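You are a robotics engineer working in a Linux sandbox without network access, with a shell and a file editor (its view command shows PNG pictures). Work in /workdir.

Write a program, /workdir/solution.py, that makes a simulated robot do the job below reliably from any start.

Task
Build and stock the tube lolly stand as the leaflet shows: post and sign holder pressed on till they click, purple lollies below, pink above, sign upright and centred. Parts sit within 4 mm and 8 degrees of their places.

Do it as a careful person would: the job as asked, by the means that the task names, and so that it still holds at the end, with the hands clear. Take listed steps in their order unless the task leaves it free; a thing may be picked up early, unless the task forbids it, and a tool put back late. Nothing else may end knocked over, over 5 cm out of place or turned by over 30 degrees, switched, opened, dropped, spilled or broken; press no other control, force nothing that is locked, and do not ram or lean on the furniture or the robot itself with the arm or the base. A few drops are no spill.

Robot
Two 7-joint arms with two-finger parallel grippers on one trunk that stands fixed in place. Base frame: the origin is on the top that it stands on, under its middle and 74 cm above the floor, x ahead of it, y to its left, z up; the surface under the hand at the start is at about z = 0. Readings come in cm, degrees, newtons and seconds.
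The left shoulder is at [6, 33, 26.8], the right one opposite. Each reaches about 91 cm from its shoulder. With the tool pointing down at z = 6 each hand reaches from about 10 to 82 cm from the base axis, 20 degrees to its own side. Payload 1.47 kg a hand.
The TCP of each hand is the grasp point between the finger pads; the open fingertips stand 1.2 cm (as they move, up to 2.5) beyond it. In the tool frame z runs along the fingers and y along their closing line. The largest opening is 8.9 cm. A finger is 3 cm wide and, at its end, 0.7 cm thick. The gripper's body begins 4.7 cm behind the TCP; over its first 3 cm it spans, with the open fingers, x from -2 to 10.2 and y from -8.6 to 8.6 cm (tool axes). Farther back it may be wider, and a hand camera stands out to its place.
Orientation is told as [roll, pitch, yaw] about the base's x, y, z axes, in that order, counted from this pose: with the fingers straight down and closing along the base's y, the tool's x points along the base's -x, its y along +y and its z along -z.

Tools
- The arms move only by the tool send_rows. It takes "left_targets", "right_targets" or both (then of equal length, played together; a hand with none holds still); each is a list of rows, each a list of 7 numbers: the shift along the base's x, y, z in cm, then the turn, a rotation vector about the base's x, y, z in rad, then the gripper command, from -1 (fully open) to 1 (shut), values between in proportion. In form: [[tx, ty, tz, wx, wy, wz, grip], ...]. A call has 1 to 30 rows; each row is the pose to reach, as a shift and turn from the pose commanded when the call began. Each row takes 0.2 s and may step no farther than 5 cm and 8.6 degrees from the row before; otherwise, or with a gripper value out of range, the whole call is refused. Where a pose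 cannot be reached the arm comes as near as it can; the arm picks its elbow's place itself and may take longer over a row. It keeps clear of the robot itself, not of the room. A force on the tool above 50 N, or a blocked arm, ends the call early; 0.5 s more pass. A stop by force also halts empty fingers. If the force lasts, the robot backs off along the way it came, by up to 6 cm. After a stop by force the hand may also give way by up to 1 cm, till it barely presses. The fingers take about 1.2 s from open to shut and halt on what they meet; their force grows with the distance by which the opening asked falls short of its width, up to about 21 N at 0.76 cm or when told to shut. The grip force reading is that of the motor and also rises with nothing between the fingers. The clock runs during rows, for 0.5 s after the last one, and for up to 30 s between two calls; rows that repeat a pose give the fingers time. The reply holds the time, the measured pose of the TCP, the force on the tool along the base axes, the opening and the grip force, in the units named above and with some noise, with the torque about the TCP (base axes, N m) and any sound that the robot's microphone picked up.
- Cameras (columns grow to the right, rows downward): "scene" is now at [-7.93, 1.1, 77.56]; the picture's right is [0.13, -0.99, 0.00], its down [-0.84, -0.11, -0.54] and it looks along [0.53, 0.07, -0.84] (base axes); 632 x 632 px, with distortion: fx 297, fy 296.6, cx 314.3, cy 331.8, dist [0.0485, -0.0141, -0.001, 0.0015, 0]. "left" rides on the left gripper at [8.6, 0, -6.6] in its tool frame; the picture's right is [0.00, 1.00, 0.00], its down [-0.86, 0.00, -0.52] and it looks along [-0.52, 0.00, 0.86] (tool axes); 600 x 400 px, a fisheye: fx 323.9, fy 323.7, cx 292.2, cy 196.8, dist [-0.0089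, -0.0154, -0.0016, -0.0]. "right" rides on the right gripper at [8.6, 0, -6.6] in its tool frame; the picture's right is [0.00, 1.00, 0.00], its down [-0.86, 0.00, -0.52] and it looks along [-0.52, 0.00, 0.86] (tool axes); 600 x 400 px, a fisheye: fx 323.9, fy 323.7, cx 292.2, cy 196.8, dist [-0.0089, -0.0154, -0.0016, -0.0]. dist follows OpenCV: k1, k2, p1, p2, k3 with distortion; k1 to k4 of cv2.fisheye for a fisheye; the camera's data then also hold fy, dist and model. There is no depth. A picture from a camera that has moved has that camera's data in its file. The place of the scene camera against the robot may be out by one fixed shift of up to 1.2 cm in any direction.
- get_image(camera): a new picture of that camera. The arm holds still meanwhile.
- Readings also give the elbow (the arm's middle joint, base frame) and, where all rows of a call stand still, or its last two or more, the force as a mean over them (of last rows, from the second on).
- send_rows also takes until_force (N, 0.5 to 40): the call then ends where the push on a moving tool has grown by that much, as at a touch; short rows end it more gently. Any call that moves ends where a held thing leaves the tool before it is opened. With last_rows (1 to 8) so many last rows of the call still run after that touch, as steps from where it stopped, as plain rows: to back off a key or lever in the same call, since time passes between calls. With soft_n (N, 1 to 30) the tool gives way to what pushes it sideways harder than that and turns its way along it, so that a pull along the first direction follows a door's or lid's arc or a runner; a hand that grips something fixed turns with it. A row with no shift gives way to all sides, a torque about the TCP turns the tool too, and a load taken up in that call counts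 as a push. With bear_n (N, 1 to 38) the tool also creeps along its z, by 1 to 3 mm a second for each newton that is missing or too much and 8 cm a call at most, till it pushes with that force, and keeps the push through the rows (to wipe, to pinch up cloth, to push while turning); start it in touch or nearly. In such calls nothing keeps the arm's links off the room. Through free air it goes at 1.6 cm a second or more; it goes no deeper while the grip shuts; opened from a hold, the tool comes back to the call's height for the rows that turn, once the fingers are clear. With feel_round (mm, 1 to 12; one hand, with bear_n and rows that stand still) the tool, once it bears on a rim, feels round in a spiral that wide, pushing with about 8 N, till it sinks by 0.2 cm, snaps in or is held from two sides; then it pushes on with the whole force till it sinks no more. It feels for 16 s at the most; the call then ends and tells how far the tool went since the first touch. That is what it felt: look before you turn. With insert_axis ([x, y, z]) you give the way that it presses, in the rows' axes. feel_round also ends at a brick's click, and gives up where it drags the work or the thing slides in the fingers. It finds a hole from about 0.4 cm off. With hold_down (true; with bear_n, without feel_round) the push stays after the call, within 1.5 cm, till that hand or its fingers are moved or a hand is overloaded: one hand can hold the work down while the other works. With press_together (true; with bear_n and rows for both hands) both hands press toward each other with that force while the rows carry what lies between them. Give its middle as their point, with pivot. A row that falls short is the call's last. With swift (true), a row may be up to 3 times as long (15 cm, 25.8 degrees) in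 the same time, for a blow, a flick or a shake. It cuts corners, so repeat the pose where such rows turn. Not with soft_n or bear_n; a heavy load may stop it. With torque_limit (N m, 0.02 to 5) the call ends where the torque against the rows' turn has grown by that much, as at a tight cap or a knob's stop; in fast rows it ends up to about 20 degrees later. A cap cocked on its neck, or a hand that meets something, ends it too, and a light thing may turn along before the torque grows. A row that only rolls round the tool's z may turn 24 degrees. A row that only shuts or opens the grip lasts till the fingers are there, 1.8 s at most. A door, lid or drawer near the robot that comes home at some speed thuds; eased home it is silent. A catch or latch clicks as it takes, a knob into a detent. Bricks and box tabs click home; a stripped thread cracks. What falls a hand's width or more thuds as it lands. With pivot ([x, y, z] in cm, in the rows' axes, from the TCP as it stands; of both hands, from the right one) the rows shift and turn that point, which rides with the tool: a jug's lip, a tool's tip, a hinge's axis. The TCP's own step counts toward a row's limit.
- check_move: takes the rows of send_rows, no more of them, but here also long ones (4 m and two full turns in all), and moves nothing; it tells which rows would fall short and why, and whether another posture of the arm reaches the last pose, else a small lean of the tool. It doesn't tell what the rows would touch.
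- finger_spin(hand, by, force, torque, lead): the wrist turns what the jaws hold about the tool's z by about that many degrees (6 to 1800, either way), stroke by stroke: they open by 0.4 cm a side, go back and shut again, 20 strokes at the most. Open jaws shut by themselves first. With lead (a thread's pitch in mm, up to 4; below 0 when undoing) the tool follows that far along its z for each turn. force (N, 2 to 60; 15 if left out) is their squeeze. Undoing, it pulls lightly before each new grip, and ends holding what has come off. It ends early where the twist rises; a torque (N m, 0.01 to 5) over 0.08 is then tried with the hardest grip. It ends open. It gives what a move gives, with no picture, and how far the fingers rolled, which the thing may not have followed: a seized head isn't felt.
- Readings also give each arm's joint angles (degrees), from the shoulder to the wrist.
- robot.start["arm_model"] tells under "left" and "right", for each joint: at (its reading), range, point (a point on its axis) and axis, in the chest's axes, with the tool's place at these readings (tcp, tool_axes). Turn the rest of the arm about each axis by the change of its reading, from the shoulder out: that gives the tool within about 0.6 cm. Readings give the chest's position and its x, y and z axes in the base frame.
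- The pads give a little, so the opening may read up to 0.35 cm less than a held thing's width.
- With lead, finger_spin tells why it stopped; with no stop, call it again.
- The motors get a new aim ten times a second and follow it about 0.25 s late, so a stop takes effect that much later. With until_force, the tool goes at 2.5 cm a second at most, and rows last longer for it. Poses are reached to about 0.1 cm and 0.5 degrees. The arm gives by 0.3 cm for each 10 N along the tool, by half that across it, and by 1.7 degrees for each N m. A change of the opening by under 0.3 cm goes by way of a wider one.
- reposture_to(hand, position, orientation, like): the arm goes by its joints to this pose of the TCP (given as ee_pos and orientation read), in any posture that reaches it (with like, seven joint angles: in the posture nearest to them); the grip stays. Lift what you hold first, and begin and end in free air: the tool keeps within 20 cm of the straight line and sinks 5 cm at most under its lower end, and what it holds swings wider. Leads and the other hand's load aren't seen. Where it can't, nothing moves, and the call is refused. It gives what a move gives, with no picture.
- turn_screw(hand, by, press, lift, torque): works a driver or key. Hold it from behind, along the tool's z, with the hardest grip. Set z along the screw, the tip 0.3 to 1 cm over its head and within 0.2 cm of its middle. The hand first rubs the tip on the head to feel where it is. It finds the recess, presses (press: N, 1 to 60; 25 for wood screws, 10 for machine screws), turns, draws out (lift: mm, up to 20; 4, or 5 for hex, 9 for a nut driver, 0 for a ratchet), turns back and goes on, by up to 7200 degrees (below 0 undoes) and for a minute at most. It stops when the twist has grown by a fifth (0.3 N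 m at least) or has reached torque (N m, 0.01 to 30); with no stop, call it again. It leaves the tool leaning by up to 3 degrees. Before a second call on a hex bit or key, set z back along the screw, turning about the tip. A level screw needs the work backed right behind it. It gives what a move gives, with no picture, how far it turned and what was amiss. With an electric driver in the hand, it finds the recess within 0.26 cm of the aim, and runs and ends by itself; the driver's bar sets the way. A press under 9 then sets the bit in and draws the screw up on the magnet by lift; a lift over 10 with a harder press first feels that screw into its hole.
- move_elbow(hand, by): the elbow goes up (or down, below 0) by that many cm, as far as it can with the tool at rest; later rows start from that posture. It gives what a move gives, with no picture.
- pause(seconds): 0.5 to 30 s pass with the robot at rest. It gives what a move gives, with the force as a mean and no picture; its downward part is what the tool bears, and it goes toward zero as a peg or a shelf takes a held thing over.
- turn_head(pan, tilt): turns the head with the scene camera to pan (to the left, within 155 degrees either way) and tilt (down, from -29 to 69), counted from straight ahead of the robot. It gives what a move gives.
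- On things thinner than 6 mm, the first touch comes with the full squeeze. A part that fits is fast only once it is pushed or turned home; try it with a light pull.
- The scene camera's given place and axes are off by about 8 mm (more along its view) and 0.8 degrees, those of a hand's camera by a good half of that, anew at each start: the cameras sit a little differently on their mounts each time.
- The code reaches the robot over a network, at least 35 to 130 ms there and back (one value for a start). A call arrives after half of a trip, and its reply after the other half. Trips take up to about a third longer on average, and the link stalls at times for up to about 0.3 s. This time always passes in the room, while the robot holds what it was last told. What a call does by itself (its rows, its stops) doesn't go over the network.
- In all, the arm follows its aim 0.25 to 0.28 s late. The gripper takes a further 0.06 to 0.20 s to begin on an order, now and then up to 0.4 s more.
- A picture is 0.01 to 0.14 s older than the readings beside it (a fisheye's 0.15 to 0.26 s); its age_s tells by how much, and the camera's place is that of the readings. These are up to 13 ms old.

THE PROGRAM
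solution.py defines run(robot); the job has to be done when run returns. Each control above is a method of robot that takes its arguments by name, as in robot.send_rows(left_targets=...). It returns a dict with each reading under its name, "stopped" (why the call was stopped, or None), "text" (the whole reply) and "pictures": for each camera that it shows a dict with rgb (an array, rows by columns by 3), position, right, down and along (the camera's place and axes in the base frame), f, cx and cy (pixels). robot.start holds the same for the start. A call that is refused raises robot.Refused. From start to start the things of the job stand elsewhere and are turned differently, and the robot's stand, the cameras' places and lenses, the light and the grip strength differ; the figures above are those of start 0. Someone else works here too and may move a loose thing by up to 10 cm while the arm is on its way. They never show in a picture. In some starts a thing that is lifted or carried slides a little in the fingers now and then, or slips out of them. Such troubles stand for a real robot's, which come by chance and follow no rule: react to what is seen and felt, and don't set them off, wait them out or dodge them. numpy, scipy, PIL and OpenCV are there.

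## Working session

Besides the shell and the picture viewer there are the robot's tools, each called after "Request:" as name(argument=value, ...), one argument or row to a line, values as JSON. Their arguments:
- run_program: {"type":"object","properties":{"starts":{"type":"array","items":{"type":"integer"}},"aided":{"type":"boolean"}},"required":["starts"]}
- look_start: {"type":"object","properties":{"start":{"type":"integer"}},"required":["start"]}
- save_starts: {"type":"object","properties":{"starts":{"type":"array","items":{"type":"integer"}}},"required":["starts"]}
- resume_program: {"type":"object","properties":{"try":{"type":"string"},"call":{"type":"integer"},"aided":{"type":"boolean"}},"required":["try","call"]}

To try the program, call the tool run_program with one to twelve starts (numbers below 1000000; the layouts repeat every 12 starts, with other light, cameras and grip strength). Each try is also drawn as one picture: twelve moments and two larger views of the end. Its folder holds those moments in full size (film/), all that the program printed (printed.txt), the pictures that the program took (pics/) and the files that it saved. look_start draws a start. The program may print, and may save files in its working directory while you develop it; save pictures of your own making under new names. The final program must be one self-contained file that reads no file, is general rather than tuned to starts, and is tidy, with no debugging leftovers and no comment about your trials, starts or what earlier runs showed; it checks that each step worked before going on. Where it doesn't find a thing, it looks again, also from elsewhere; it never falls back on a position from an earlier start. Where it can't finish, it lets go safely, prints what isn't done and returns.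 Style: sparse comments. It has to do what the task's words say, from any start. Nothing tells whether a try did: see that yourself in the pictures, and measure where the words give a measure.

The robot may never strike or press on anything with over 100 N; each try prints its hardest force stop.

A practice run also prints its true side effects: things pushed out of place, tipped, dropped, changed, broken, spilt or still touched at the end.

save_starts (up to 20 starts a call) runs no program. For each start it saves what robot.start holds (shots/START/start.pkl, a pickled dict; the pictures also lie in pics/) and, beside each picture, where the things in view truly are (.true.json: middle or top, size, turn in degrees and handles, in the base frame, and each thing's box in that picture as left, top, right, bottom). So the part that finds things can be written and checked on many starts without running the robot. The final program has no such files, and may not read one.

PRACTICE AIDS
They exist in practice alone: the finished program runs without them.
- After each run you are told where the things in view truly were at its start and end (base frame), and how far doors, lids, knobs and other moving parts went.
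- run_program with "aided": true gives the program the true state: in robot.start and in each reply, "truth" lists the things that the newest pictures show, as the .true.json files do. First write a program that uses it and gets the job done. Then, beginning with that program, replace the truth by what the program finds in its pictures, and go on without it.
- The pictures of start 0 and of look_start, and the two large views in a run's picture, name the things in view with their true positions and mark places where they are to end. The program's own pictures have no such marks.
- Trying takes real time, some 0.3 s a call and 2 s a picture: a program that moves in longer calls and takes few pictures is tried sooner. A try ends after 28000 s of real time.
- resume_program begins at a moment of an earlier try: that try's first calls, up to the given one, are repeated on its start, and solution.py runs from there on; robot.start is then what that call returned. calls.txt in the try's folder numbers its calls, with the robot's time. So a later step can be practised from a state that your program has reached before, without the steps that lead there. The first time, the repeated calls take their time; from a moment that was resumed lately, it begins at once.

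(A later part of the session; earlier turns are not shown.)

```bash
cd /workdir && cat src/e_arm.py
```

```text
# ---------------------------------------------------------------- moving

class Setback(Exception):
    """A step went wrong; the state of things has to be looked at again."""


class OutOfReach(Setback):
    """The robot kept the hand from a pose."""


class Table:
    """The things found so far, and the room round them."""

    def __init__(self):
        self.parts, self.columns, self.flanges = [Part("unseen", np.eye(4))], [], []
        self.bounds = np.array([-47.5, 55.0, 66.0])  # y to the right, y to the left, x ahead

    def all(self, kind):
        return [p for p in self.parts if p.kind == kind]

    def one(self, kind):
        if not self.all(kind):
            raise Setback(f"the {kind} was not found")
        return self.all(kind)[0]

    def move(self, part, pose):
        """What is seated on a part moves with it."""
        for other in self.parts:
            if other.seat and other.seat.base == part.kind:
                self.move(other, pose @ inverse(part.pose) @ other.pose)
        part.pose = pose

    def solids(self, but=()):
        return [s for p in self.parts if p not in but and not p.lost for s in p.solids()]

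    def fringes(self):
        """The arms' base flanges, and the leaflet's card, which stands a little before its printed outline."""
        return self.flanges + [s.moved(frame((-0.55, 0, 0))) for leaflet in self.all("leaflet") for s in leaflet.solids()]

    def walls(self):
        """Whatever lies beyond the table's edges counts as wall."""
        right, left, back = self.bounds
        return [box(300, 100, 0, 150, y=right - 50), box(300, 100, 0, 150, y=left + 50), box(100, 300, 0, 150, x=back + 50)]


def least_gap(solids, centres, radii, enough=8.0):
    """For each row of balls, its distance from the nearest solid."""
    least = np.full(len(centres), enough)
    for solid in solids:
        rough = np.abs(centres - solid.pose[:3, 3]) - np.abs(solid.pose[:3, :3]) @ solid.half
        rows, balls = np.nonzero(rough.max(-1) - radii < least[:, None])
        np.minimum.at(least, rows, solid.distance(centres[rows, balls]) - radii[balls])
    return least


class Link:
    """Calls the robot and keeps its latest readings."""

    def __init__(self, robot):
        self.robot, self.state, self.snaps = robot, robot.start, 0

    def call(self, name, **arguments):
        try:
            reply = getattr(self.robot, name)(**arguments)
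        except self.robot.Refused as why:
            raise Setback(f"{name} was refused: {why}")
        if "clock" in reply:
            self.state = reply
            self.snaps += any(sound in str(reply.get("heard")) for sound in ("snap", "click"))
        return reply


class Arm:
    WIDEST, CRUISE = 8.9, 10.0
    # Two postures with the upper arm nearly upright. In the second the shoulder's bulge is turned outward.
    ERECT, TUCKED = np.array([[0.0, -4, 0, 76, 0, 115, 0], [160, -4, -160, 80, 0, 115, 0]])

    def __init__(self, link, hand, table):
        self.link, self.hand, self.table = link, hand, table
        self.chain, self.camera = Chain(link.state, hand), Camera()
        self.other, self.grip, self.held, self.hold, self.tucked = None, -1.0, None, None, False
        self.shunned, self.trail, self.leeway, self.offering = [], [], 0.25, False
        self.rest = frame((41, self.chain.shoulder[1], 40), tool_axes(180))
        table.columns.append(cylinder(5, 0, 31, None, *self.chain.shoulder[:2]))
        table.flanges += [cylinder(radius, 0, top, None, *self.chain.shoulder[:2]) for radius, top in ((6.95, 10), (6.2, 16))]

    def reading(self, name):
        return np.array(self.link.state[f"{self.hand}_{name}"], float)

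    @property
    def tool(self):
        return frame(self.reading("ee_pos"),
                     Rotation.from_euler("xyz", self.reading("orientation"), degrees=True).as_matrix() @ TOOL_DOWN)

    @property
    def joints(self):
        return self.reading("joint angles")

    @property
    def width(self):
        return float(self.reading("width"))

    def load(self):
        """The held part as balls in the tool frame."""
        points = apply(self.hold, outline_points(self.held.kind)) if self.held else np.zeros((0, 3))
        return np.c_[points, np.full(len(points), 0.1)]

    def hand_balls(self):
        return np.vstack([gripper_balls(self.width), self.load()])

    def body(self, q=None):
        """The arm's links and gripper as ball centres and radii."""
        balls = self.hand_balls()
        links, tool = self.chain.balls((self.joints if q is None else q)[None], balls)
        return np.vstack([links[0], tool[0]]), np.r_[Chain.LINKS[:, 4], balls[:, 3]]

    def failures_near(self, pose):
        return sum(np.less(gap(pose, failed), (8, 25)).all() for failed in self.shunned)

    def wall_gaps(self, q=None):
        centres, radii = self.body(q)
        return np.array([(wall.distance(centres) - radii).min() for wall in self.table.walls()])

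    def aside(self):
        """The posture that leaves the other arm most room and keeps off the walls."""
        if self.offering:
            return self.joints
        free = all(self.wall_gaps(q).min() > 1.5 for q in np.linspace(self.ERECT, self.TUCKED, 3))
        return self.TUCKED if free else self.chain.solve(self.rest)[0][0]

    def tool_gap(self, poses, balls, but=(), floor=-0.3):
        """Room round the gripper at these poses. Fingertips may come nearer to things than the rest."""
        poses = np.asarray(poses).reshape(-1, 4, 4)
        centres = np.einsum("nij,bj->nbi", poses[:, :3, :3], balls[:, :3]) + poses[:, None, :3, 3]
        radii = balls[:, 3] + 0.25 * np.maximum(balls[:, 3] - 0.7, 0)
        room = self.table.solids((*but, self.held)) + self.table.walls() + self.table.fringes() + TRUNK
        return np.minimum(least_gap(room, centres, radii), (centres[..., 2] - radii).min(1) - floor)

    def link_gap(self, q, balls, other_at=None):
        """Room round the links at these joint angles, and between this arm and itself or the other."""
        links, tool = self.chain.balls(q, balls)
        radii = Chain.LINKS[:, 4]
        least = least_gap(self.table.solids([self.held]) + TRUNK, links[:, 5:], radii[5:]) - 1
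        least = np.minimum(least, least_gap(self.table.walls(), links[:, 4:], radii[4:]))
        least = np.minimum(least, (links[:, 5:, 2] - radii[5:]).min(1) - 1)
        big = (balls[:, 3] > 0.9) | (np.arange(len(balls)) % 4 == 0)
        outer, outer_radii = np.concatenate([links[:, 15:], tool[:, big]], 1), np.r_[radii[15:], balls[big, 3]]
        least = np.minimum(least, least_gap(self.table.columns, outer, outer_radii) - 0.7)
        own = np.linalg.norm(outer[:, :, None] - links[:, None, :6], axis=-1) - outer_radii[:, None] - radii[:6]
        least = np.minimum(least, own.min((1, 2)) - 0.7)
        centres, sizes = self.other.body(other_at)
        keep = (sizes > 0.9) | (np.arange(len(sizes)) % 4 == 0)
        mine, my_radii = np.concatenate([links[:, 1:15], outer], 1), np.r_[radii[1:15], outer_radii]
        apart = cdist(mine.reshape(-1, 3), centres[keep]) - sizes[keep]
        return np.minimum(least, (apart.min(1).reshape(len(q), -1) - my_radii).min(1) - 1.5)

    def room(self, q):
        balls = self.hand_balls()
        return np.minimum(self.tool_gap(self.chain.forward(q), balls), self.link_gap(q, balls))

    def rows(self, rows, **options):
        reply = self.link.call("send_rows", **{f"{self.hand}_targets": [[*map(float, r), self.grip] for r in rows]}, **options)
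        self.heed(reply)
        return reply

    def heed(self, reply):
        """Take note of a wall that is nearer than it looked, and of where the held part is."""
        if "something outside" in str(reply["stopped"]):
            self.table.bounds -= np.where(self.wall_gaps() < 3, 3, 0) * np.sign(self.table.bounds)
        if self.held:
            self.held.pose = self.tool @ self.hold
            if "left the tool" in str(reply["stopped"]) or self.width < 0.5 * self.held_width:
                part, self.held.lost = self.held, True
                self.open_to(self.held_width + 1.0)
                raise Setback(f"the {part.kind} slipped out of the fingers")

    def glide(self, goal, step=2.5, **options):
        """Straight to a pose. Returns why the move was stopped, if it was."""
        while True:
            start = self.tool
            distance, angle = gap(start, goal)
            count = max(1, int(np.ceil(max(distance / step, angle / min(7.5, 3 * step)))))
            whole = np.r_[goal[:3, 3] - start[:3, 3], rotvec(goal[:3, :3] @ start[:3, :3].T)]
            stopped = self.rows([whole * (i + 1) / count for i in range(min(count, 30))], **options)["stopped"]
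            if stopped or count <= 30 or gap(self.tool, goal)[0] > distance - 5 * step:
                return stopped

    def reach(self, goal, step=2.5, within=0.3, **options):
        """Straight to a pose through free air, and there to within so many cm."""
        for _ in range(4):
            distance, angle = gap(self.tool, goal)
            if distance < within and angle < 8 * within:
                return
            stopped = self.glide(goal, step, **options)
            if stopped:
                raise Setback(f"the {self.hand} hand was stopped on its way: {stopped}")
        distance, angle = gap(self.tool, goal)
        if distance > within + 0.15 or angle > 8 * within + 1:
            raise OutOfReach(f"the {self.hand} hand fell short by {distance:.1f} cm and {angle:.0f} degrees")

    def bear(self, force, rows, **options):
        """Creep straight down till the tool bears with that force."""
        return self.rows([np.zeros(6)] * rows, bear_n=force, insert_axis=[0, 0, -1], **options)

    def open_to(self, width):
        self.held, self.grip = None, float(np.clip(1 - 2 * width / self.WIDEST, -1, 1))
        self.rows([np.zeros(6)] * 2)

    def shut(self):
        self.grip = 1.0
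        self.rows([np.zeros(6)])
        self.rows([np.zeros(6)] * 2)

    def ease_over(self, aim):
        """Grip a thing that is as wide as the jaws open: the pads slip over its edges only where they are well centred."""
        for aside in (0, 0.06, -0.06, 0.13, -0.13):
            self.open_to(self.WIDEST)
            self.reach(aim @ frame((0, aside, -0.8)), 0.5, 0.03, until_force=4)
            self.rows([np.zeros(6)] * 14, bear_n=15)
            self.reach(aim @ frame((0, aside, -0.8)), 0.3)
            self.shut()
            if self.width > self.WIDEST - 0.3:
                return

    def take(self, part, hold):
        self.held, self.hold, self.held_width = part, hold, self.width
        part.pose, part.seat, part.lost = self.tool @ hold, None, False

    def hop(self, q):
        """By the joints, in stretches short enough to stay near the straight line."""
        start = self.joints
        for pieces in range(1, 7):
            places = self.chain.forward(np.linspace(start, q, 6 * pieces + 1))[:, :3, 3]
            bows = np.vstack([places[i:i + 7] - np.linspace(places[i], places[i + 6], 7) for i in range(0, 6 * pieces, 6)])
            if np.linalg.norm(bows, axis=1).max() < 12 and bows[:, 2].min() > -3:
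                break
        for stop in np.linspace(start, q, pieces + 1)[1:]:
            pose = self.chain.forward(stop)[0]
            angles = Rotation.from_matrix(pose[:3, :3] @ TOOL_DOWN).as_euler("xyz", degrees=True)
            try:
                reply = self.link.call("reposture_to", hand=self.hand, position=pose[:3, 3].tolist(),
                                       orientation=angles.tolist(), like=stop.tolist())
            except Setback:
                for q in np.linspace(self.joints, stop, 2 + int(np.abs(stop - self.joints).max() / 10))[1:]:
                    self.reach(self.chain.forward(q)[0], within=1.0)
                continue
            self.heed(reply)
            if reply["stopped"]:
                raise Setback(f"the {self.hand} arm was stopped on its way: {reply['stopped']}")
            if gap(self.tool, pose)[0] > 2:
                raise OutOfReach(f"the {self.hand} arm did not get to its posture")

    def is_near(self, goal):
        """Whether a short straight way leads to the goal, above the small things and with room."""
        (distance, angle), balls = gap(self.tool, goal), self.hand_balls()
        if distance > 15 or angle > 25 or abs(self.joints[2]) > 45:
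            return False
        poses = [between(self.tool, goal, t) for t in np.linspace(0, 1, 8)]
        q, fine = self.chain.solve(poses, self.joints)
        return (fine.all() and min(apply(p, balls[:, :3])[:, 2].min() for p in poses) > self.CRUISE
                and min(self.tool_gap(poses, balls).min(), self.link_gap(q, balls).min()) > 1.5)

    def route(self, goal):
        """A way up, across by the joints and down to the goal that has room; None if there is none."""
        balls, here = self.hand_balls(), self.tool

        def climb(pose, seed):
            """Poses on the way up from a pose, straight or along the tool, with their joint angles."""
            found = []
            for way in (UP, -pose[:3, 2]) if pose[2, 2] > -0.97 else (UP,):
                poses = [shifted(pose, way * h) for h in range(0, 33, 2)]
                q, fine = self.chain.solve(poses, seed)
                gaps = self.room(q)
                fine = np.logical_and.accumulate(fine & (gaps > min(gaps[0] - 0.1, 0.8)))
                fine[0] |= seed is not None
                fine &= seed is not None or gaps[0] > -1
                found += [(2 * i, poses[i], q[i], gaps[i]) for i in range(0, 17, 2) if fine[i]]
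            return [f for f in found if apply(f[1], balls[:, :3])[:, 2].min() > self.CRUISE] or found

        def passage(*stops):
            legs = [np.linspace(a, b, 3 + int(np.abs(b - a)[:6].max() / 3 + abs(b - a)[6] / 12)) for a, b in zip(stops, stops[1:])]
            return self.room(np.vstack(legs)).min()

        pairs = sorted(itertools.product(climb(here, self.joints), climb(goal, None)),
                       key=lambda p: max(p[0][0], p[1][0]) + 0.3 * (p[0][0] + p[1][0]))
        best, least = None, min([1.0] + [max(p[k][3] for p in pairs) - 0.2 for k in (0, 1) if pairs])
        for detour in (False, True):
            for a, b in pairs[::5] if detour else pairs:
                for via in self.detours(a[2], b[2]) if detour else [()]:
                    if least < min(a[3], b[3], 2.5) and passage(a[2], *via, b[2]) > least:
                        best, least = (a[1], [*via, b[2]]), passage(a[2], *via, b[2])
            if best:
                return best

    def detours(self, a, b):
        """Postures high over the table in which the arm can swing and the hand can roll."""
        for away in (36, 48, 24):
            q = self.chain.solve(frame((*(self.chain.shoulder[:2] + (away, 0)), 42), tool_axes(180)))[0][0]
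            for share in ((0.5,), (0.15, 0.85)):
                yield [np.r_[a[0] + t * (b[0] - a[0]), q[1:6], a[6] + t * (b[6] - a[6])] for t in share]
            yield [np.r_[q[:6], a[6]], np.r_[q[:6], b[6]]]

    def try_travel(self, goal, within=0.3, room=0.0):
        if self.offering or self.tool_gap(goal, self.hand_balls())[0] < room:
            return False
        try:
            if self.tucked and not self.swing(self.ERECT):
                return False
            distance, angle = gap(self.tool, goal)
            if (distance > 0.5 or angle > 2) and not self.is_near(goal):
                route = self.route(goal)
                if route is None:
                    return False
                self.reach(route[0], within=1.0)
                for q in route[1]:
                    self.trail.append(self.joints)
                    self.hop(q)
            self.reach(goal, within=within, **({"until_force": 8} if goal[2, 3] < self.tool[2, 3] - 1 else {}))
        except OutOfReach:
            return False
        return True

    def travel(self, goal, within=0.3):
        """Go to a pose, if need be after the other arm has made way. False if there is no way."""
        if self.try_travel(goal, within):
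            return True
        if self.other.tucked:
            return False
        if self.link_gap(self.joints[None], self.hand_balls())[0] < 1:
            self.try_travel(self.rest, 1.0)
        if not self.other.try_travel(self.other.rest, 1.0):
            return False
        return self.try_travel(goal, within) or self.other.tuck() and self.try_travel(goal, within)

    def swing(self, posture):
        """Turn the upper arm about itself, once the other hand is out of its way."""
        if self.link_gap(np.linspace(self.joints, posture, 9), self.hand_balls()).min() < 1:
            if self.other.tucked or not self.other.try_travel(self.other.rest, 1.0):
                return False
        self.hop(posture)
        self.tucked = abs(self.joints[2]) > 90
        return True

    def tuck(self):
        if self.aside() is self.TUCKED and self.try_travel(self.chain.forward(self.ERECT)[0], 1.0):
            self.swing(self.TUCKED)
        return self.tucked

    def make_way(self, goal):
        """Rest, or tuck in if that gives the other arm room which it needs at its goal."""
        q, balls = self.other.chain.solve([goal, backed(goal, 7), shifted(goal, 7 * UP)])[0], self.other.hand_balls()
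        at_rest, aside = (self.other.link_gap(q, balls, at).min() for at in (self.chain.solve(self.rest)[0][0], self.aside()))
        needed = at_rest < min(2.0, aside - 0.3)
        if not (needed and self.tucked or self.offering):
            self.park()
            if needed:
                self.tuck()

    def shortfall(self, goal):
        """By how much the robot itself expects to fall short on the straight way to the goal."""
        row = [*map(float, np.r_[goal[:3, 3] - self.tool[:3, 3], rotvec(goal[:3, :3] @ self.tool[:3, :3].T)]), self.grip]
        short = re.search(r"short by ([\d.]+) cm", self.link.call("check_move", **{f"{self.hand}_targets": [row]})["text"])
        return float(short[1]) if short else 0.0

    def park(self):
        """Go to rest; if there is no way from here, then from higher up or from farther back along the way the arm came."""
        tries = 0
        while not self.travel(self.rest, 1.0):
            way_back = self.trail and self.room(np.linspace(self.joints, self.trail[-1], 40)).min() > 0
            if (tries := tries + 1) > 5 or not way_back and self.tool[2, 3] > 32:
                raise Setback(f"there is no free way for the {self.hand} arm")
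            if way_back:
                self.hop(self.trail.pop())
            else:
                self.glide(shifted(self.tool, 6 * UP), until_force=6)
        self.trail.clear()
        if not self.held and self.grip > -1:
            self.open_to(self.WIDEST)

    def look(self):
        time.sleep(0.3)  # a picture is older than its readings, so let the arm settle
        picture = self.link.call("get_image", camera=self.hand)["pictures"][self.hand]
        centres, radii = self.other.body()
        limbs = [cylinder(r, z - r, z + r, None, x, y) for (x, y, z), r in zip(centres, radii) if r > 2]
        screens = finger_solids(self.tool, self.width) + finger_solids(self.other.tool, self.other.width)
        return View(picture, self.camera, screens + limbs + self.table.columns + TRUNK)
```

```bash
cd /workdir && cat src/f_plan.py src/d_motion.py
```

```text
# ---------------------------------------------------------------- choosing grasps

# Height of the gripped spot, how far the fingertips go past it, the width there, and how the jaws stand to the part.
ACROSS, SIDEWAYS, ENDWISE = np.eye(3), turn("z", 90), turn("x", 90)
GRIPS = {
    "post": [(12.2, 1.3, 0.83, ACROSS), (7.6, 1.0, 2.06, ACROSS), (7.6, 1.0, 2.06, SIDEWAYS)],
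    "tier": [(1.9, 0.8, 2.05, ACROSS)],
    "holder": [(6.9, 1.3, 1.4, ACROSS), (6.9, 1.3, 4.0, SIDEWAYS)],
    "sign": [(7.6, 1.4, 0.3, ACROSS)],
} | dict.fromkeys(LOLLIES, [(6.6, 1.3, 2.12, ACROSS)])
LYING_GRIPS = {
    "post": [(12.6, 1.3, 1.25, SIDEWAYS), *((z, 1.0, 2.06, turn("z", yaw)) for z in (8.3, 5.0) for yaw in range(0, 180, 30))],
    "holder": [(3.9, 0.6, 1.3, SIDEWAYS), (3.9, 0.6, 1.3, ACROSS), (0.9, 0.6, 2.05, SIDEWAYS), (0.9, 0.6, 1.6, ACROSS)],
} | dict.fromkeys(LOLLIES, [(4.0, 1.3, 2.12, ACROSS), (1.2, 1.3, 2.12, ACROSS), (4.0, 0.9, 8.0, ENDWISE)])


class Grasp:
    """A way for one arm to take a part: the tool's pose in the part's frame, and the openings."""

    def __init__(self, arm, kind, grip, pitch, depth, cost, aside=0.0, slack=1.6):
        height, _, self.width, jaws = grip
        axes = jaws @ tool_axes(0, pitch)
        self.arm, self.kind, self.cost = arm, kind, cost
        self.pose = frame(height * UP + axes[:, 2] * (depth - fingertip(self.width)) + aside * jaws[:, 0], axes)
        self.opening = min(self.width + (0.6 if kind == "tier" else slack), max(Arm.WIDEST, self.width + 0.3))

    def is_flush(self):
        """Whether the pads shut on the gripped spot, and not on something wider beside it."""
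        pads = np.mgrid[-1.6:1.6:17j, -1:1:2j, -4:0.1:22j].reshape(3, -1).T * (1, self.width / 2 + 0.1, 1) + fingertip(self.width) * UP
        return distance_to(SHAPES[self.kind], apply(self.pose, pads)).min() > 0


def grasps_of(arm, part):
    """A lying part is gripped aslant so that it can be stood up, or else from above."""
    kind = part.kind
    lying = kind in LYING_GRIPS and lean_of(part.pose) > 30
    if kind == "sign" and abs(part.pose[2, 1]) > 0.8:
        for jaws, aside in itertools.product((ENDWISE, ENDWISE @ turn("z", 180)), (3, 2, 1, 0, -1.5, -3)):
            yield Grasp(arm, kind, (4.5, 0, 9.0, jaws), 0, 0, 15 - aside, aside)
    for rank, grip in enumerate(GRIPS[kind] + (LYING_GRIPS[kind] if lying else [])):
        if not lying:
            for pitch in (0, -15, 15, -30, 30, -45, 45, -60, 60):
                for less, aside in [(0, 0), (0.6, 0)] + [(0.3, 0.8), (0, 4.1)][:bool(pitch) * (1 + (kind == "sign"))]:
                    cost = abs(pitch) / 15 + 0.2 * (pitch > 0) + 3 * rank + 2 * less + 2.4 * bool(aside)
                    yield Grasp(arm, kind, grip, pitch, grip[1] - less, cost, aside * np.sign(pitch), 0.9 if less == 0.3 else 1.6)
        elif grip[3] is ENDWISE:
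            yield from (Grasp(arm, kind, grip, 0, grip[1], 12 + abs(aside), aside) for aside in (0, -1.0, 1.0))
        else:
            for pitch in (-45, 45, -30, 30, -60, 60, -90, 90, -120, 120):
                cos, sin = np.abs(turn("z", pitch)[:2, 0])
                for less, slack in ((0, 1.6), (0.45, 1.6), (0.75, 1.6), (0.75, 0.7)):
                    cost = abs(abs(pitch) - 45) / 30 + min(rank, 2) + 3 * less + 3 * (1.6 - slack)
                    yield Grasp(arm, kind, grip, pitch, (1.3 - 1.5 * cos) / sin + less, cost, less * (1 + sin) * np.sign(pitch), slack)


def likenesses(kind):
    """Turns that leave a part as it is."""
    return [upright(0, 0, 0, yaw) for yaw in range(0, 360, 15 if kind in LOLLIES else 180)]


def pose_costs(arm, poses, width, opening, near, gone=()):
    """What speaks against each tool pose: little room on the way in and out, joints near their limits, or a failure there.

    The parts in `near` may come between the fingers; those in `gone` will have left their places."""
    balls, but = gripper_balls(opening), (*near, *gone)
    costs = np.full(len(poses), np.inf)
    gaps = np.array([8.0 * (p[2, 2] < -0.2 and (apply(p, balls[:, :3])[:, 2] - 1.25 * balls[:, 3]).min() > -0.05) for p in poses])
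    own = [s for part in near for s in part.solids()]
    for by, jaws in ((0, balls), (0, gripper_balls(width)), (2, balls), (5, balls)):
        alive = np.nonzero(gaps > arm.leeway)[0]
        if len(alive):
            gaps[alive] = np.minimum(gaps[alive], arm.tool_gap([backed(poses[i], by) for i in alive], jaws, but, -8))
    alive = [i for i in np.nonzero(gaps > arm.leeway)[0]
             if least_gap(own, apply(poses[i], balls[:, :3])[None], balls[:, 3] + 0.3 * (balls[:, 3] > 0.9))[0] > 0.05]
    if len(alive):
        ways = [[poses[i], backed(poses[i], 7), shifted(poses[i], 7 * UP)] for i in alive]
        q, fine = arm.chain.solve(ways)
        room = arm.link_gap(q, balls, arm.other.aside()).reshape(-1, 3).min(1)
        q, fine = q.reshape(-1, 3, 7), fine.reshape(-1, 3).all(1)
        fine &= (room > 0.1) & (np.ptp(q, axis=1).max(1) < 45)
        slack = np.minimum(q - arm.chain.limits[:, 0], arm.chain.limits[:, 1] - q).min((1, 2))
        roll, wrist = np.abs(q[..., 6]).max(1), np.abs(q[..., 5]).min(1)
        strain = ramp(-slack, -15, -5) + 2 * ramp(roll, 140, 170) + roll / 400 + 2 * ramp(-wrist, -30, -8)
        strain += 3 * ramp(np.abs(q[:, 0, 0]), 100, 140)
        strain += [6 * arm.failures_near(poses[i]) for i in alive]
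        crowding = 4 * ramp(-gaps[alive], -1.5, -0.25) + ramp(-gaps[alive], -4, -1.5) + 2 * ramp(-room, -4, -0.5) + 4 * ramp(-room, -1, 0)
        stretch = np.linalg.norm([poses[i][:2, 3] - arm.chain.shoulder[:2] for i in alive], axis=1)
        across = -np.sign(arm.chain.shoulder[1]) * np.array([poses[i][1, 3] for i in alive])
        costs[alive] = np.where(fine, strain + crowding + 2 * ramp(stretch, 45, 75) + 3 * ramp(across, 3, 33), np.inf)
    return costs


def best_turn(arm, kind, places, in_part, width, opening, near, gone=()):
    """The cheapest of the tool poses that hold a part at one of `places`: its cost, and the part's pose."""
    turned = [place @ same for place in places for same in likenesses(kind)]
    costs = pose_costs(arm, [t @ in_part for t in turned], width, opening, near, gone)
    return costs.min(), turned[costs.argmin()]


def better_grasps(arms, part, goals, support=(), least=np.inf):
    """Ever cheaper grasps, from below `least`, that suit both where a part is and where it has to go."""
    for grasp in sorted((g for arm in arms for g in grasps_of(arm, part) if g.is_flush()), key=lambda g: g.cost):
        if grasp.cost >= least:
            break
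        cost, source = best_turn(grasp.arm, part.kind, [part.pose], grasp.pose, grasp.width, grasp.opening, [part])
        if grasp.cost + cost < least:
            cost += best_turn(grasp.arm, part.kind, goals, grasp.pose, grasp.width, grasp.width + 0.8, support, [part])[0]
            if grasp.cost + cost < least:
                least = grasp.cost + cost
                grasp.part, grasp.source, grasp.total = part, source, least
                yield grasp


def plan_grasp(*wishes):
    return min(better_grasps(*wishes), key=lambda grasp: grasp.total, default=None)


def plan_shove(arms, part):
    """A push along a lying part, to where it can be grasped or at least away from the stand: cost, arm, first tool pose and shift."""
    if part.kind not in LYING_GRIPS or lean_of(part.pose) < 60:
        return None
    here, table, tips = part.pose, arms[0].table, gripper_balls(0)[:, :3][gripper_balls(0)[:, 3] < 0.5]
    points, others = apply(here, outline_points(part.kind)), table.solids([part]) + table.walls()
    axis, outward, options = unit(here[:3, 2] * (1, 1, 0)), part.middle - table.one("foot").middle, []
    for way in (axis, -axis):
        lane = frame(points.mean(0) + way * ((points - points.mean(0)) @ way).min(), np.c_[way, np.cross(UP, way), UP])
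        starts = []
        for yaw, pitch, roll, aside, rise in np.random.default_rng(0).uniform(-1, 1, (6000, 5)) * (180, 60, 35, 0.9, 0.35):
            axes = tool_axes(yaw, pitch) @ turn("x", roll)
            x, y, z = (tips @ axes.T).T
            if np.hypot(y - y.mean() + aside, z - z.min() + rise)[x > x.max() - 0.7].min() < 0.7:
                starts.append(lane @ frame((-1.0 - x.max(), aside - y.mean(), rise - z.min()), axes))
        leans = np.array([180 - lean_of(start) for start in starts])
        costs = [leans / 15 + pose_costs(arm, starts, 0, 0, [part]) for arm in arms]
        for length in (3, 6, 9, 12, 16):
            if min(distance_to(others, points + way * t).min() for t in np.linspace(0, length, 9)) < -0.3:
                break
            part.pose = shifted(here, way * length)
            grasp = plan_grasp(arms, part, [part.pose])
            part.pose = here
            for arm, cost in zip(arms, costs):
                alive = np.nonzero(np.isfinite(cost))[0]
                cost[alive] += pose_costs(arm, [shifted(starts[i], way * (length + 0.6)) for i in alive], 0, 0, [], [part]) / 3
                if np.isfinite(cost.min()) and (grasp or way @ outward > -1 and np.linalg.norm(outward) < 16):
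                    total = cost.min() + (grasp.total if grasp else 30) - min(length, 9)
                    options.append((total, arm, starts[cost.argmin()], way * (length + 0.6)))
    return min(options, key=lambda option: option[0], default=None)


def take_viewpoint(arm, target, wishes, but=()):
    """Go to the best of the wishes (cost, yaw, pitch, distance) that is free and has a clear sight of the target, if any."""
    wishes = np.array(wishes, float)
    poses = np.array([viewpoint(target, *w[1:]) for w in wishes])
    balls = arm.hand_balls()
    q, fine = arm.chain.solve(poses)
    room = np.minimum(arm.tool_gap(poses, balls), arm.link_gap(q, balls))
    eyes = poses[:, :3, :3] @ CAMERA_AT + poses[:, :3, 3]
    sight = target + unit(eyes - target)[:, None] * np.linspace(3.0, wishes[:, 3] - 6, 12).T[..., None]
    centres, radii = arm.other.body()
    clear = (cdist(sight.reshape(-1, 3), centres) - radii).min(1).reshape(len(q), -1).min(1)
    clear = np.minimum(clear, least_gap(arm.table.solids(but) + arm.table.columns + TRUNK, sight, np.zeros(12)))
    costs = wishes[:, 0] + 4 * ramp(-clear, -1.2, 0) + 2 * ramp(-room, -4, -2) + np.abs(q - arm.joints).max(1) / 250
    costs += 2 * ramp(-np.abs(q[:, 5]), -25, -8)
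    fine &= (room > 2) & (np.abs(q[:, 0]) < 100)
    return any(arm.try_travel(pose, 1.0) for pose in [poses[i] for i in np.argsort(costs) if fine[i]][:3])


# ---------------------------------------------------------------- robot model

CAMERA_AT = np.array([8.6, 0.0, -6.6])
CAMERA_PITCH = 31.2


def tool_axes(yaw, pitch=0.0):
    """Tool whose camera faces `yaw`; a positive pitch swings the fingers back towards the camera."""
    return turn("z", yaw) @ turn("y", pitch) @ TOOL_DOWN


def viewpoint(target, yaw, pitch, distance):
    """Tool pose from which the hand camera has `target` in the middle of its picture."""
    axes = tool_axes(yaw, pitch)
    along = axes @ turn("y", -CAMERA_PITCH)[:, 2]
    return frame(np.asarray(target, float) - distance * along - axes @ CAMERA_AT, axes)


def fingertip(width):
    """How far the fingertips stand beyond the TCP."""
    return np.sqrt(5.5 ** 2 - (width / 2 - 0.9) ** 2) - 3.0


def gripper_balls(width):
    """The gripper as balls (x, y, z, radius) in the tool frame."""
    tip, half = fingertip(width), width / 2
    knee = np.array([np.interp(width, [0, 4.5, 8.9], v) for v in ([4.4, 6.4, 7.8], [-4.2, -5.1, -6.6])])
    root = np.array([half + 1.1, tip - 4.5])
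    balls = []
    for side in (-1, 1):
        balls += [(x, side * (half + 0.35), tip - z, 0.36) for x in (-1.2, -0.6, 0, 0.6, 1.2) for z in (0.35, 0.9)]
        balls += [(x, side * (half + 0.65), tip - z, 0.68) for x in (-0.95, 0, 0.95) for z in (1.65, 2.6, 3.6)]
        for t in np.linspace(0, 1, 5):
            y, z = root + t * (knee - root)
            balls += [(x * (1 - t), side * y, z, 0.95) for x in (-0.7, 0.7)]
    balls += [(x, y, -6.0, 1.5) for x in (-1, 1) for y in (-4, -2, 0, 2, 4)]
    balls += [(0, y, -8.8, 3.2) for y in (-2.4, 0, 2.4)]
    balls += [(0, y, -12.5, 3.9) for y in (-1.4, 1.4)]
    balls += [(0, 0, -17, 5.2), (-3.8, 0, -9, 2.3), (-3.8, 0, -11, 2.3), (6, 0, -10.5, 1.5)]
    balls += [(9.0, y, -7.8, 2.1) for y in (-0.8, 0.8)]
    return np.array(balls)


class Chain:
    """Kinematics of one arm, for batches of joint angles in degrees."""

    # Balls round the right arm's links when it points straight up: link, place from the shoulder, radius.
    LINKS = np.array(
        [(1, 0, 0, 0, 5.5), (2, 0, 7, 0, 5.3), (2, 0, 8, 6, 4.7), (2, 0, 6.5, 12, 4.9), (2, 0, 1.5, 14, 5),
         (2, 0, 0, 19, 4.8), (3, 2, 0, 24, 5), (3, 5.2, 0, 29.3, 5.5), (4, 5.2, -7, 29.3, 5.2), (4, 2, -8, 35, 4.5),
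         (4, -1, -6.5, 40, 4.7), (4, -2.5, -1.5, 42, 4.8), (4, -2.5, 0, 47, 4.5), (5, -2.5, 0, 52, 4.5),
         (5, -2.5, 3, 57, 4.6), (5, -2.5, 5.5, 63.5, 4.6), (6, -2.5, -1, 63.5, 4.8), (6, -10.1, 0, 62, 4.8),
         (6, -10.1, 0, 67, 4.5)])

    def __init__(self, start, hand):
        model, chest = start["arm_model"][hand], np.array(start["chest position"], float)
        self.at, self.limits = np.array(model["at"], float), np.array(model["range"], float)
        self.points, self.axes = np.array(model["point"]) + chest, unit(np.array(model["axis"], float))
        self.cross = np.array([np.cross(np.eye(3), a) for a in self.axes])
        self.tool = frame(np.array(model["tcp"]) + chest, Rotation.from_matrix(np.array(model["tool_axes"]).T).as_matrix())
        self.shoulder, self.sense = self.points[0], np.sign(self.axes[0, 2])
        stretched = self.links(np.zeros((1, 7)))[0]
        self.ball_link = self.LINKS[:, 0].astype(int) - 1
        self.ball_at = np.array([inverse(stretched[j]) @ np.r_[self.shoulder + b[1:4] * (1, self.sense, 1), 1]
                                 for j, b in zip(self.ball_link, self.LINKS)])

    def links(self, q):
        angle = np.radians(q - self.at)[..., None, None]
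        rotation = np.eye(3) + np.sin(angle) * self.cross + (1 - np.cos(angle)) * (self.cross @ self.cross)
        m = np.zeros((len(q), 7, 4, 4))
        m[..., :3, :3], m[..., 3, 3] = rotation, 1
        m[..., :3, 3] = self.points - np.einsum("njab,jb->nja", rotation, self.points)
        for j in range(1, 7):
            m[:, j] = m[:, j - 1] @ m[:, j]
        return m

    def forward(self, q):
        return self.links(np.atleast_2d(q))[:, 6] @ self.tool

    def balls(self, q, tool_balls):
        """Centres of the links' balls and of the balls that ride on the tool."""
        m = self.links(q)
        tool = m[:, 6] @ self.tool
        return (np.einsum("nbij,bj->nbi", m[:, self.ball_link], self.ball_at)[..., :3],
                np.einsum("nij,bj->nbi", tool[:, :3, :3], tool_balls[:, :3]) + tool[:, None, :3, 3])

    def solve(self, poses, seed=None):
        """Elbow-up joint angles for tool poses, and which of them are reached inside the limits."""
        poses = np.asarray(poses).reshape(-1, 4, 4)
        if seed is None:
            q = np.tile([0.0, -10, 0, 110, 0, 70, 0], (len(poses), 1))
            wrist = poses[:, :3, 3] - 22 * poses[:, :3, 2] - self.shoulder
            q[:, 0] = self.sense * np.degrees(np.arctan2(wrist[:, 1], wrist[:, 0]))
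            spin = np.swapaxes(self.forward(q)[:, :3, :3], 1, 2) @ poses[:, :3, :3]
            roll = np.arctan2(spin[:, 1, 0] - spin[:, 0, 1], spin[:, 0, 0] + spin[:, 1, 1])
            q[:, 6] = np.degrees(roll) * np.sign(self.axes[6] @ self.tool[:3, 2])
        else:
            q = np.broadcast_to(seed, (len(poses), 7)).copy()
        miss, busy = np.ones(len(q)), np.arange(len(q))
        for _ in range(40):
            m = self.links(q[busy])
            tool = m[:, 6] @ self.tool
            error = np.c_[(poses[busy, :3, 3] - tool[:, :3, 3]) / 30,
                          rotvec(poses[busy, :3, :3] @ np.swapaxes(tool[:, :3, :3], 1, 2))]
            axes = np.einsum("njab,jb->nja", m[..., :3, :3], self.axes)
            pivots = np.einsum("njab,jb->nja", m[..., :3, :3], self.points) + m[..., :3, 3]
            jac = np.concatenate([np.cross(axes, tool[:, None, :3, 3] - pivots) / 30, axes], 2)
            if seed is None:
                jac[:, 2] = 0
            step = jac @ np.linalg.solve(np.swapaxes(jac, 1, 2) @ jac + 2e-4 * np.eye(6), error[..., None])
            step = np.degrees(step[..., 0])
            miss[busy] = np.linalg.norm(error, axis=1)
            q[busy] += step * np.minimum(1, 25 / (np.abs(step).max(1, keepdims=True) + 1e-9))
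            busy = busy[miss[busy] > 3e-4]
            if not len(busy):
                break
        if seed is None:
            q[:, [0, 4, 6]] = wrap(q[:, [0, 4, 6]])
        inside = ((q > self.limits[:, 0] + 5) & (q < self.limits[:, 1] - 5)).all(1)
        return q, inside & (miss < 2e-3)
```

```bash
cd /workdir && cat dev/mkresume.py dev/rec.py dev/lim.py dev/at.py dev/drop4.py; cat /tmp/lim.py; ls /tmp/*.py; ls runs | tail -40; cat src/a_geom.py
```

```text
"""python3 dev/mkresume.py RUN markcall right left -> /tmp/res.py, which restores the program's knowledge"""
import pickle,sys,numpy as np
marks=pickle.load(open('/workdir/runs/%s/marks.pkl'%sys.argv[1],'rb'));m=[m for m in marks if m[0]<=int(sys.argv[2])][-1]
parts=[(k,np.round(p,5).tolist(),s,l) for k,p,s,l in m[2]];mounts={h:np.round(v[0],6).tolist() for h,v in m[3].items()}
open('/tmp/res.py','w').write('''
_init=Job.__init__
def _restore(j,robot):
    _init(j,robot);j.calibrated=True;j.table.bounds[:2]=%s,%s;j.table.parts=[]
    def fix(p): p=np.array(p);return frame(p[:3,3],Rotation.from_matrix(p[:3,:3]).as_matrix())
    for k,p,s,l in %r: j.table.parts.append(Part(k,fix(p),s or None));j.table.parts[-1].lost=l
    for p in j.table.parts:
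        if p.seat: p.seat=min((s for s in j.seats if s.kind==p.kind),key=lambda s:gap(s.pose,p.pose)[0])
    for k,p in %r: j.homes[k]=Seat(j.table,k,None,fix(p),HOME_DEPTH[k])
    for a in j.arms: a.camera.mount=fix(%r[a.hand]);a.grip=float(np.clip(1-2*a.width/8.9,-1,1))
Job.__init__=_restore
'''%(sys.argv[3],sys.argv[4],parts,[(k,p.tolist()) for k,p,s,l in marks[0][2] if k in('post','sign') and p[2,2]>.999 and p[2,3]<1],mounts))
print(m[0],m[1])


# ---- development recorder
import pickle as _pk, traceback as _tb
np.set_printoptions(precision=2,suppress=True,linewidth=200)
_KN={'foot':'weighted stand foot','tier':'upper tier','sign':'stand sign','post':'stand post','holder':'sign holder','purple':'purple tube lolly','pink':'pink tube lolly','leaflet':'leaflet','tray':'lolly tray','block':'parts block','rest':'sign rest'}
_HT={'foot':1.9,'tier':1.2,'sign':4.5,'post':7.35,'holder':3.9,'purple':4,'pink':4,'tray':1.1,'block':1.3,'rest':1}
_OUT=[];_LIMIT=900
def _say(*a): _OUT.append('%4d '%(len(REC.log)-1)+' '.join(str(x) for x in a))
def _err(kind,pose,last=2):
    c=apply(pose,(9.65,0,13.3) if kind=='leaflet' else (0,0,_HT[kind]))
    T=[t for tr in REC.truths[:-last-1:-1] for t in tr if _KN[kind] in t['name']]
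    if not T: return str(c)
    t=min(T,key=lambda t:np.linalg.norm(c-t['centre']))
    return 'err'+str(np.r_[c-t['centre'],0 if kind in LOLLIES else wrap(yaw_of(pose)-t['yaw']+(90 if kind=='leaflet' else 0),90 if kind=='tray' else 180),lean_of(pose)-t['tilt']])
class _Rec:
    def __init__(s, robot):
        s._r=robot; s.start=robot.start; s.Refused=robot.Refused; s.log=[('start',{},robot.start)]; s.truths=[];s.fits=[];s.marks=[]
    def __getattr__(s,name):
        f=getattr(s._r,name)
        def call(**k):
            if len(s.log)>_LIMIT: raise RuntimeError('call limit')
            try: r=f(**k)
            except s.Refused as e:
                s.log.append((name,k,str(e))); _say('  [refused %s: %s]'%(name,str(e)[:200])); raise
            s.log.append((name,k,r))
            if name=='get_image': s.truths.append(r.get('truth') or [])
            extra=[l for l in r['text'].split('\n') if not l.startswith(('left','right','chest','head','clock','taken','truth'))]
            extra=[l.replace('stopped in row 3 ','').replace('; the commanded pose is now the measured one','') for l in extra if 'as much as was asked' not in l and 'stops so far' not in l and 'every row is' not in l]
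            if extra: _say('  [%s %s]'%(name,extra))
            return r
        return call
_fit_part=fit_part
def fit_part(views,kind,*a,**k):
    f=_fit_part(views,kind,*a,**k);REC.fits.append((kind.replace('held ',''),f.support,np.array(f.each),f.count,f.pose));del REC.fits[:-30];return f
def _last(kind,pose):
    F=[f for f in REC.fits if f[0]==kind and np.allclose(f[4],pose)] or [f for f in REC.fits if f[0]==kind]
    return 'sup %s n%d'%(F[-1][2],F[-1][3]) if F else ''
def _wrap(cls,name,after,before=None):
    raw=cls.__dict__[name];f=raw.__func__ if isinstance(raw,staticmethod) else raw
    def g(*a,**k):
        b=before(*a,**k) if before else None
        try: r=f(*a,**k)
        except Setback as e: _say('  !',name,e);raise
        after(r,b,*a,**k);return r
    setattr(cls,name,staticmethod(g) if isinstance(raw,staticmethod) else g)
def _mark(j,tag): REC.marks.append((len(REC.log)-1,tag,[(p.kind,p.pose,bool(p.seat),p.lost) for p in j.table.parts],{a.hand:(a.camera.mount,a.held and (a.held.kind,a.hold)) for a in j.arms}))
def _stock(r,b,j,views):
    _mark(j,'stock')
    _say('STOCK',len(views),'views; edges',j.table.bounds,[np.r_[a.camera.mount[:3,3],np.degrees(rotvec(a.camera.mount[:3,:3]))] for a in j.arms] if not b else '')
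    for p in j.table.parts:
        e=_err(p.kind,p.pose,len(views)+8)
        if not e.startswith('err') or np.abs(np.array(e[4:-1].split(),float)*(1,1,1,.06,.06)).max()>(1.2 if p.kind=='leaflet' else .25) or lean_of(p.pose)>3: _say('     ',p.kind,'seated'*bool(p.seat),p.pose[:3,3],'lean %.0f'%lean_of(p.pose),e)
    _say('      missing',[k for k,n in STOCK.items() if len(j.table.all(k))<n],'empty',len(j.empty_seats()))
_wrap(Job,'take_stock',_stock,lambda j,v:j.calibrated)
def _pick0(j,g): _say('PICK',g.kind,g.arm.hand,g.source[:3,3],'lean %.0f cost %.1f pitch %.0f'%(lean_of(g.source),g.total,lean_of(g.pose@frame(rotation=TOOL_DOWN))))
def _pick1(r,b,j,g): _mark(j,'picked');_say('   picked',r,'w',g.arm.width)
_wrap(Job,'pick',_pick1,_pick0)
def _shut(a):
    if not REC.fits: return
    F=REC.fits[-1];F=max([f for f in REC.fits[-9:] if f[0]=='post'],key=lambda f:f[1]) if F[0]=='post' else F
    _say('   hover',_err(F[0],F[4],3),'sup',F[2],'n',F[3])
_wrap(Arm,'shut',lambda *a:None,_shut)
def _base(r,b,j,views):
    for p,q in b: _say('   base',p.kind,_err(p.kind,p.pose),_last(p.kind,np.eye(4)),'moved %.2f %.1f'%gap(q,p.pose))
_wrap(Job,'sight_stand',_base,lambda j,v:[(p,p.pose) for p in j.table.parts if p.kind=='foot' or p.kind=='tier' and p.seat])
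_wrap(Job,'press_on',lambda r,b,j,p,s:b<len(REC.log) and _say('   press',r),lambda *a:len(REC.log))
_wrap(Job,'centre_sign',lambda r,b,j:[_say('   signfit',_err('sign',f[4],4),apply(inverse(j.table.one('sign').pose)@f[4],4.5*UP),round(lean_of(f[4]),1),f[2]) if f[0]=='sign' else _say('      slot',_err('holder',f[4])) for f in REC.fits],lambda *a:REC.fits.clear())
def _hold(r,b,j,a,views):
    _mark(j,'hold');d=a.hold@inverse(b)
    _say('   hold','' if r else 'UNSEEN',_err(a.held.kind,a.held.pose),_last(a.held.kind,a.held.pose),'tip moved',(a.hold-b)[:3,3],'swing %.1f'%np.degrees(rotvec(d[:3,:3])[1]))
_wrap(Job,'sight_hold',_hold,lambda j,a,v:a.hold)
_wrap(Job,'push_home',lambda r,b,j,a,s,w:_say('   push',r,'off',(a.held.pose-s.pose)[:3,3],'F',a.reading('contact_force')))
def _place(r,b,j,a,s): _mark(j,'placed');_say('   placed',r,'seat'*bool(b.seat),_err(b.kind,b.pose),_last(b.kind,b.pose))
_wrap(Job,'place',_place,lambda j,a,s:a.held)
_wrap(Job,'shove',lambda r,b,j,p:lean_of(p.pose)>30 and (_mark(j,'shove'),_say('SHOVE',r,p.kind,b[:3,3],'->',p.pose[:3,3])),lambda j,p:p.pose)
_wrap(Job,'call_witness',lambda r,b,j,a,s:r or _say('   no witness'))
_run=run
def run(robot):
    global REC
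    REC=_Rec(robot); t=time.time(); c=time.process_time()
    try: _run(REC)
    except Exception: _say(_tb.format_exc());print(_tb.format_exc().strip().split('\n')[-1])
    finally:
        if type(robot).__name__!='Replay':
            open('dev.txt','w').write('\n'.join(_OUT)+'\n')
            for n,k,r in REC.log:
                for p in (r.get('pictures') or {}).values() if isinstance(r,dict) else (): p.pop('rgb',None)
            _pk.dump(REC.log,open('log.pkl','wb'));_pk.dump(REC.marks,open('marks.pkl','wb'))
        print('calls %d, real %.0f s, cpu %.0f s'%(len(REC.log),time.time()-t,time.process_time()-c))
_LIMIT=1000
import sys;sys.argv=['x']
__name__='m'
exec(open('/workdir/dev/restock.py').read())
def at(run,call):
    marks=pickle.load(open('/workdir/runs/%s/marks.pkl'%run,'rb'));log=pickle.load(open('/workdir/runs/%s/log.pkl'%run,'rb'))
    J=job_at(run,[m for m in marks if m[0]<=call][-1],log)
    F=Fake(0);F.start=J.link.state;F.st=dict(F.start);F.C={h:Chain(F.start,h) for h in HANDS}
    for arm in J.arms: F.put(arm.hand,arm.chain.solve(arm.rest)[0][0])
    J.link.state=F.st;J.link.robot=F
    return J

_ODDS.update(sign=1,purple=0,pink=0,tier=0,post=0,holder=0)
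_LIMIT=260
/tmp/a.py
/tmp/a1.py
/tmp/a2.py
/tmp/a3.py
/tmp/a4.py
/tmp/a5.py
/tmp/a6.py
/tmp/a7.py
/tmp/a8.py
/tmp/a9.py
/tmp/cand.py
/tmp/coll.py
/tmp/d106.py
/tmp/d107.py
/tmp/e.py
/tmp/e1.py
/tmp/e107.py
/tmp/e2.py
/tmp/exp.py
/tmp/exp1.py
/tmp/exp_build.py
/tmp/f107.py
/tmp/h.py
/tmp/h3.py
/tmp/h4.py
/tmp/l.py
/tmp/lim.py
/tmp/m.py
/tmp/res.py
/tmp/s.py
/tmp/sub.py
/tmp/sv.py
/tmp/t.py
/tmp/t1.py
/tmp/t10.py
/tmp/t11.py
/tmp/t12.py
/tmp/t13.py
/tmp/t2.py
/tmp/t3.py
/tmp/t4.py
/tmp/t5.py
/tmp/t6.py
/tmp/t7.py
/tmp/t8.py
/tmp/t9.py
/tmp/w.py
/tmp/weak.py
/tmp/x1.py
048_start129
048_start130
048_start131
048_start132
048_start134
048_start135
048_start136
049_start131
050_start137
050_start138
050_start139
050_start140
050_start141
050_start142
050_start143
050_start144
050_start145
050_start146
050_start147
050_start148
051_start142
052_start142
053_start142
054_start142
055_start142
056_start131
057_start131
058_start131
059_start149
059_start150
059_start151
059_start152
059_start153
059_start154
059_start155
059_start156
059_start157
059_start158
059_start159
059_start160
"""Builds and stocks the tube lolly stand in the leaflet's order. Lengths in cm, base frame."""
import functools
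import itertools
import re
import time

import cv2
import numpy as np
from scipy.spatial.distance import cdist
from scipy.spatial.transform import Rotation

HANDS = ("left", "right")
UP = np.array([0.0, 0.0, 1.0])
TOOL_DOWN = np.diag([-1.0, 1.0, -1.0])


# ---------------------------------------------------------------- geometry

def unit(v):
    return v / np.maximum(np.linalg.norm(v, axis=-1, keepdims=True), 1e-9)


def turn(axis, degrees):
    c, s = np.cos(np.radians(degrees)), np.sin(np.radians(degrees))
    i, j = {"x": (1, 2), "y": (2, 0), "z": (0, 1)}[axis]
    m = np.eye(3)
    m[i, i], m[i, j], m[j, i], m[j, j] = c, -s, s, c
    return m


def frame(position=(0, 0, 0), rotation=None):
    m = np.eye(4)
    m[:3, 3] = position
    if rotation is not None:
        m[:3, :3] = rotation
    return m


def upright(x, y, z, yaw=0.0):
    return frame((x, y, z), turn("z", yaw))


def twist(v):
    """Frame from a shift and a rotation vector in degrees."""
    return frame(v[:3], cv2.Rodrigues(np.radians(np.asarray(v[3:], float)))[0])


def inverse(m):
    return np.linalg.inv(m)


def apply(m, points):
    return np.asarray(points, float) @ m[:3, :3].T + m[:3, 3]


def shifted(m, by):
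    return frame(m[:3, 3] + np.asarray(by, float), m[:3, :3])


def backed(m, by):
    return m @ frame((0, 0, -by))


def rotvec(rotation):
    return Rotation.from_matrix(rotation).as_rotvec()


def yaw_of(m):
    return np.degrees(np.arctan2(m[1, 0], m[0, 0]))


def lean_of(m):
    return np.degrees(np.arccos(np.clip(m[2, 2], -1, 1)))


def wrap(angle, period=360.0):
    return (angle + period / 2) % period - period / 2


def gap(a, b):
    """Distance and angle between two frames."""
    return (np.linalg.norm(a[:3, 3] - b[:3, 3]),
            np.degrees(np.linalg.norm(rotvec(a[:3, :3] @ b[:3, :3].T))))


def between(a, b, t):
    w = rotvec(b[:3, :3] @ a[:3, :3].T)
    return frame(a[:3, 3] + t * (b[:3, 3] - a[:3, 3]), cv2.Rodrigues(w * t)[0] @ a[:3, :3])
```

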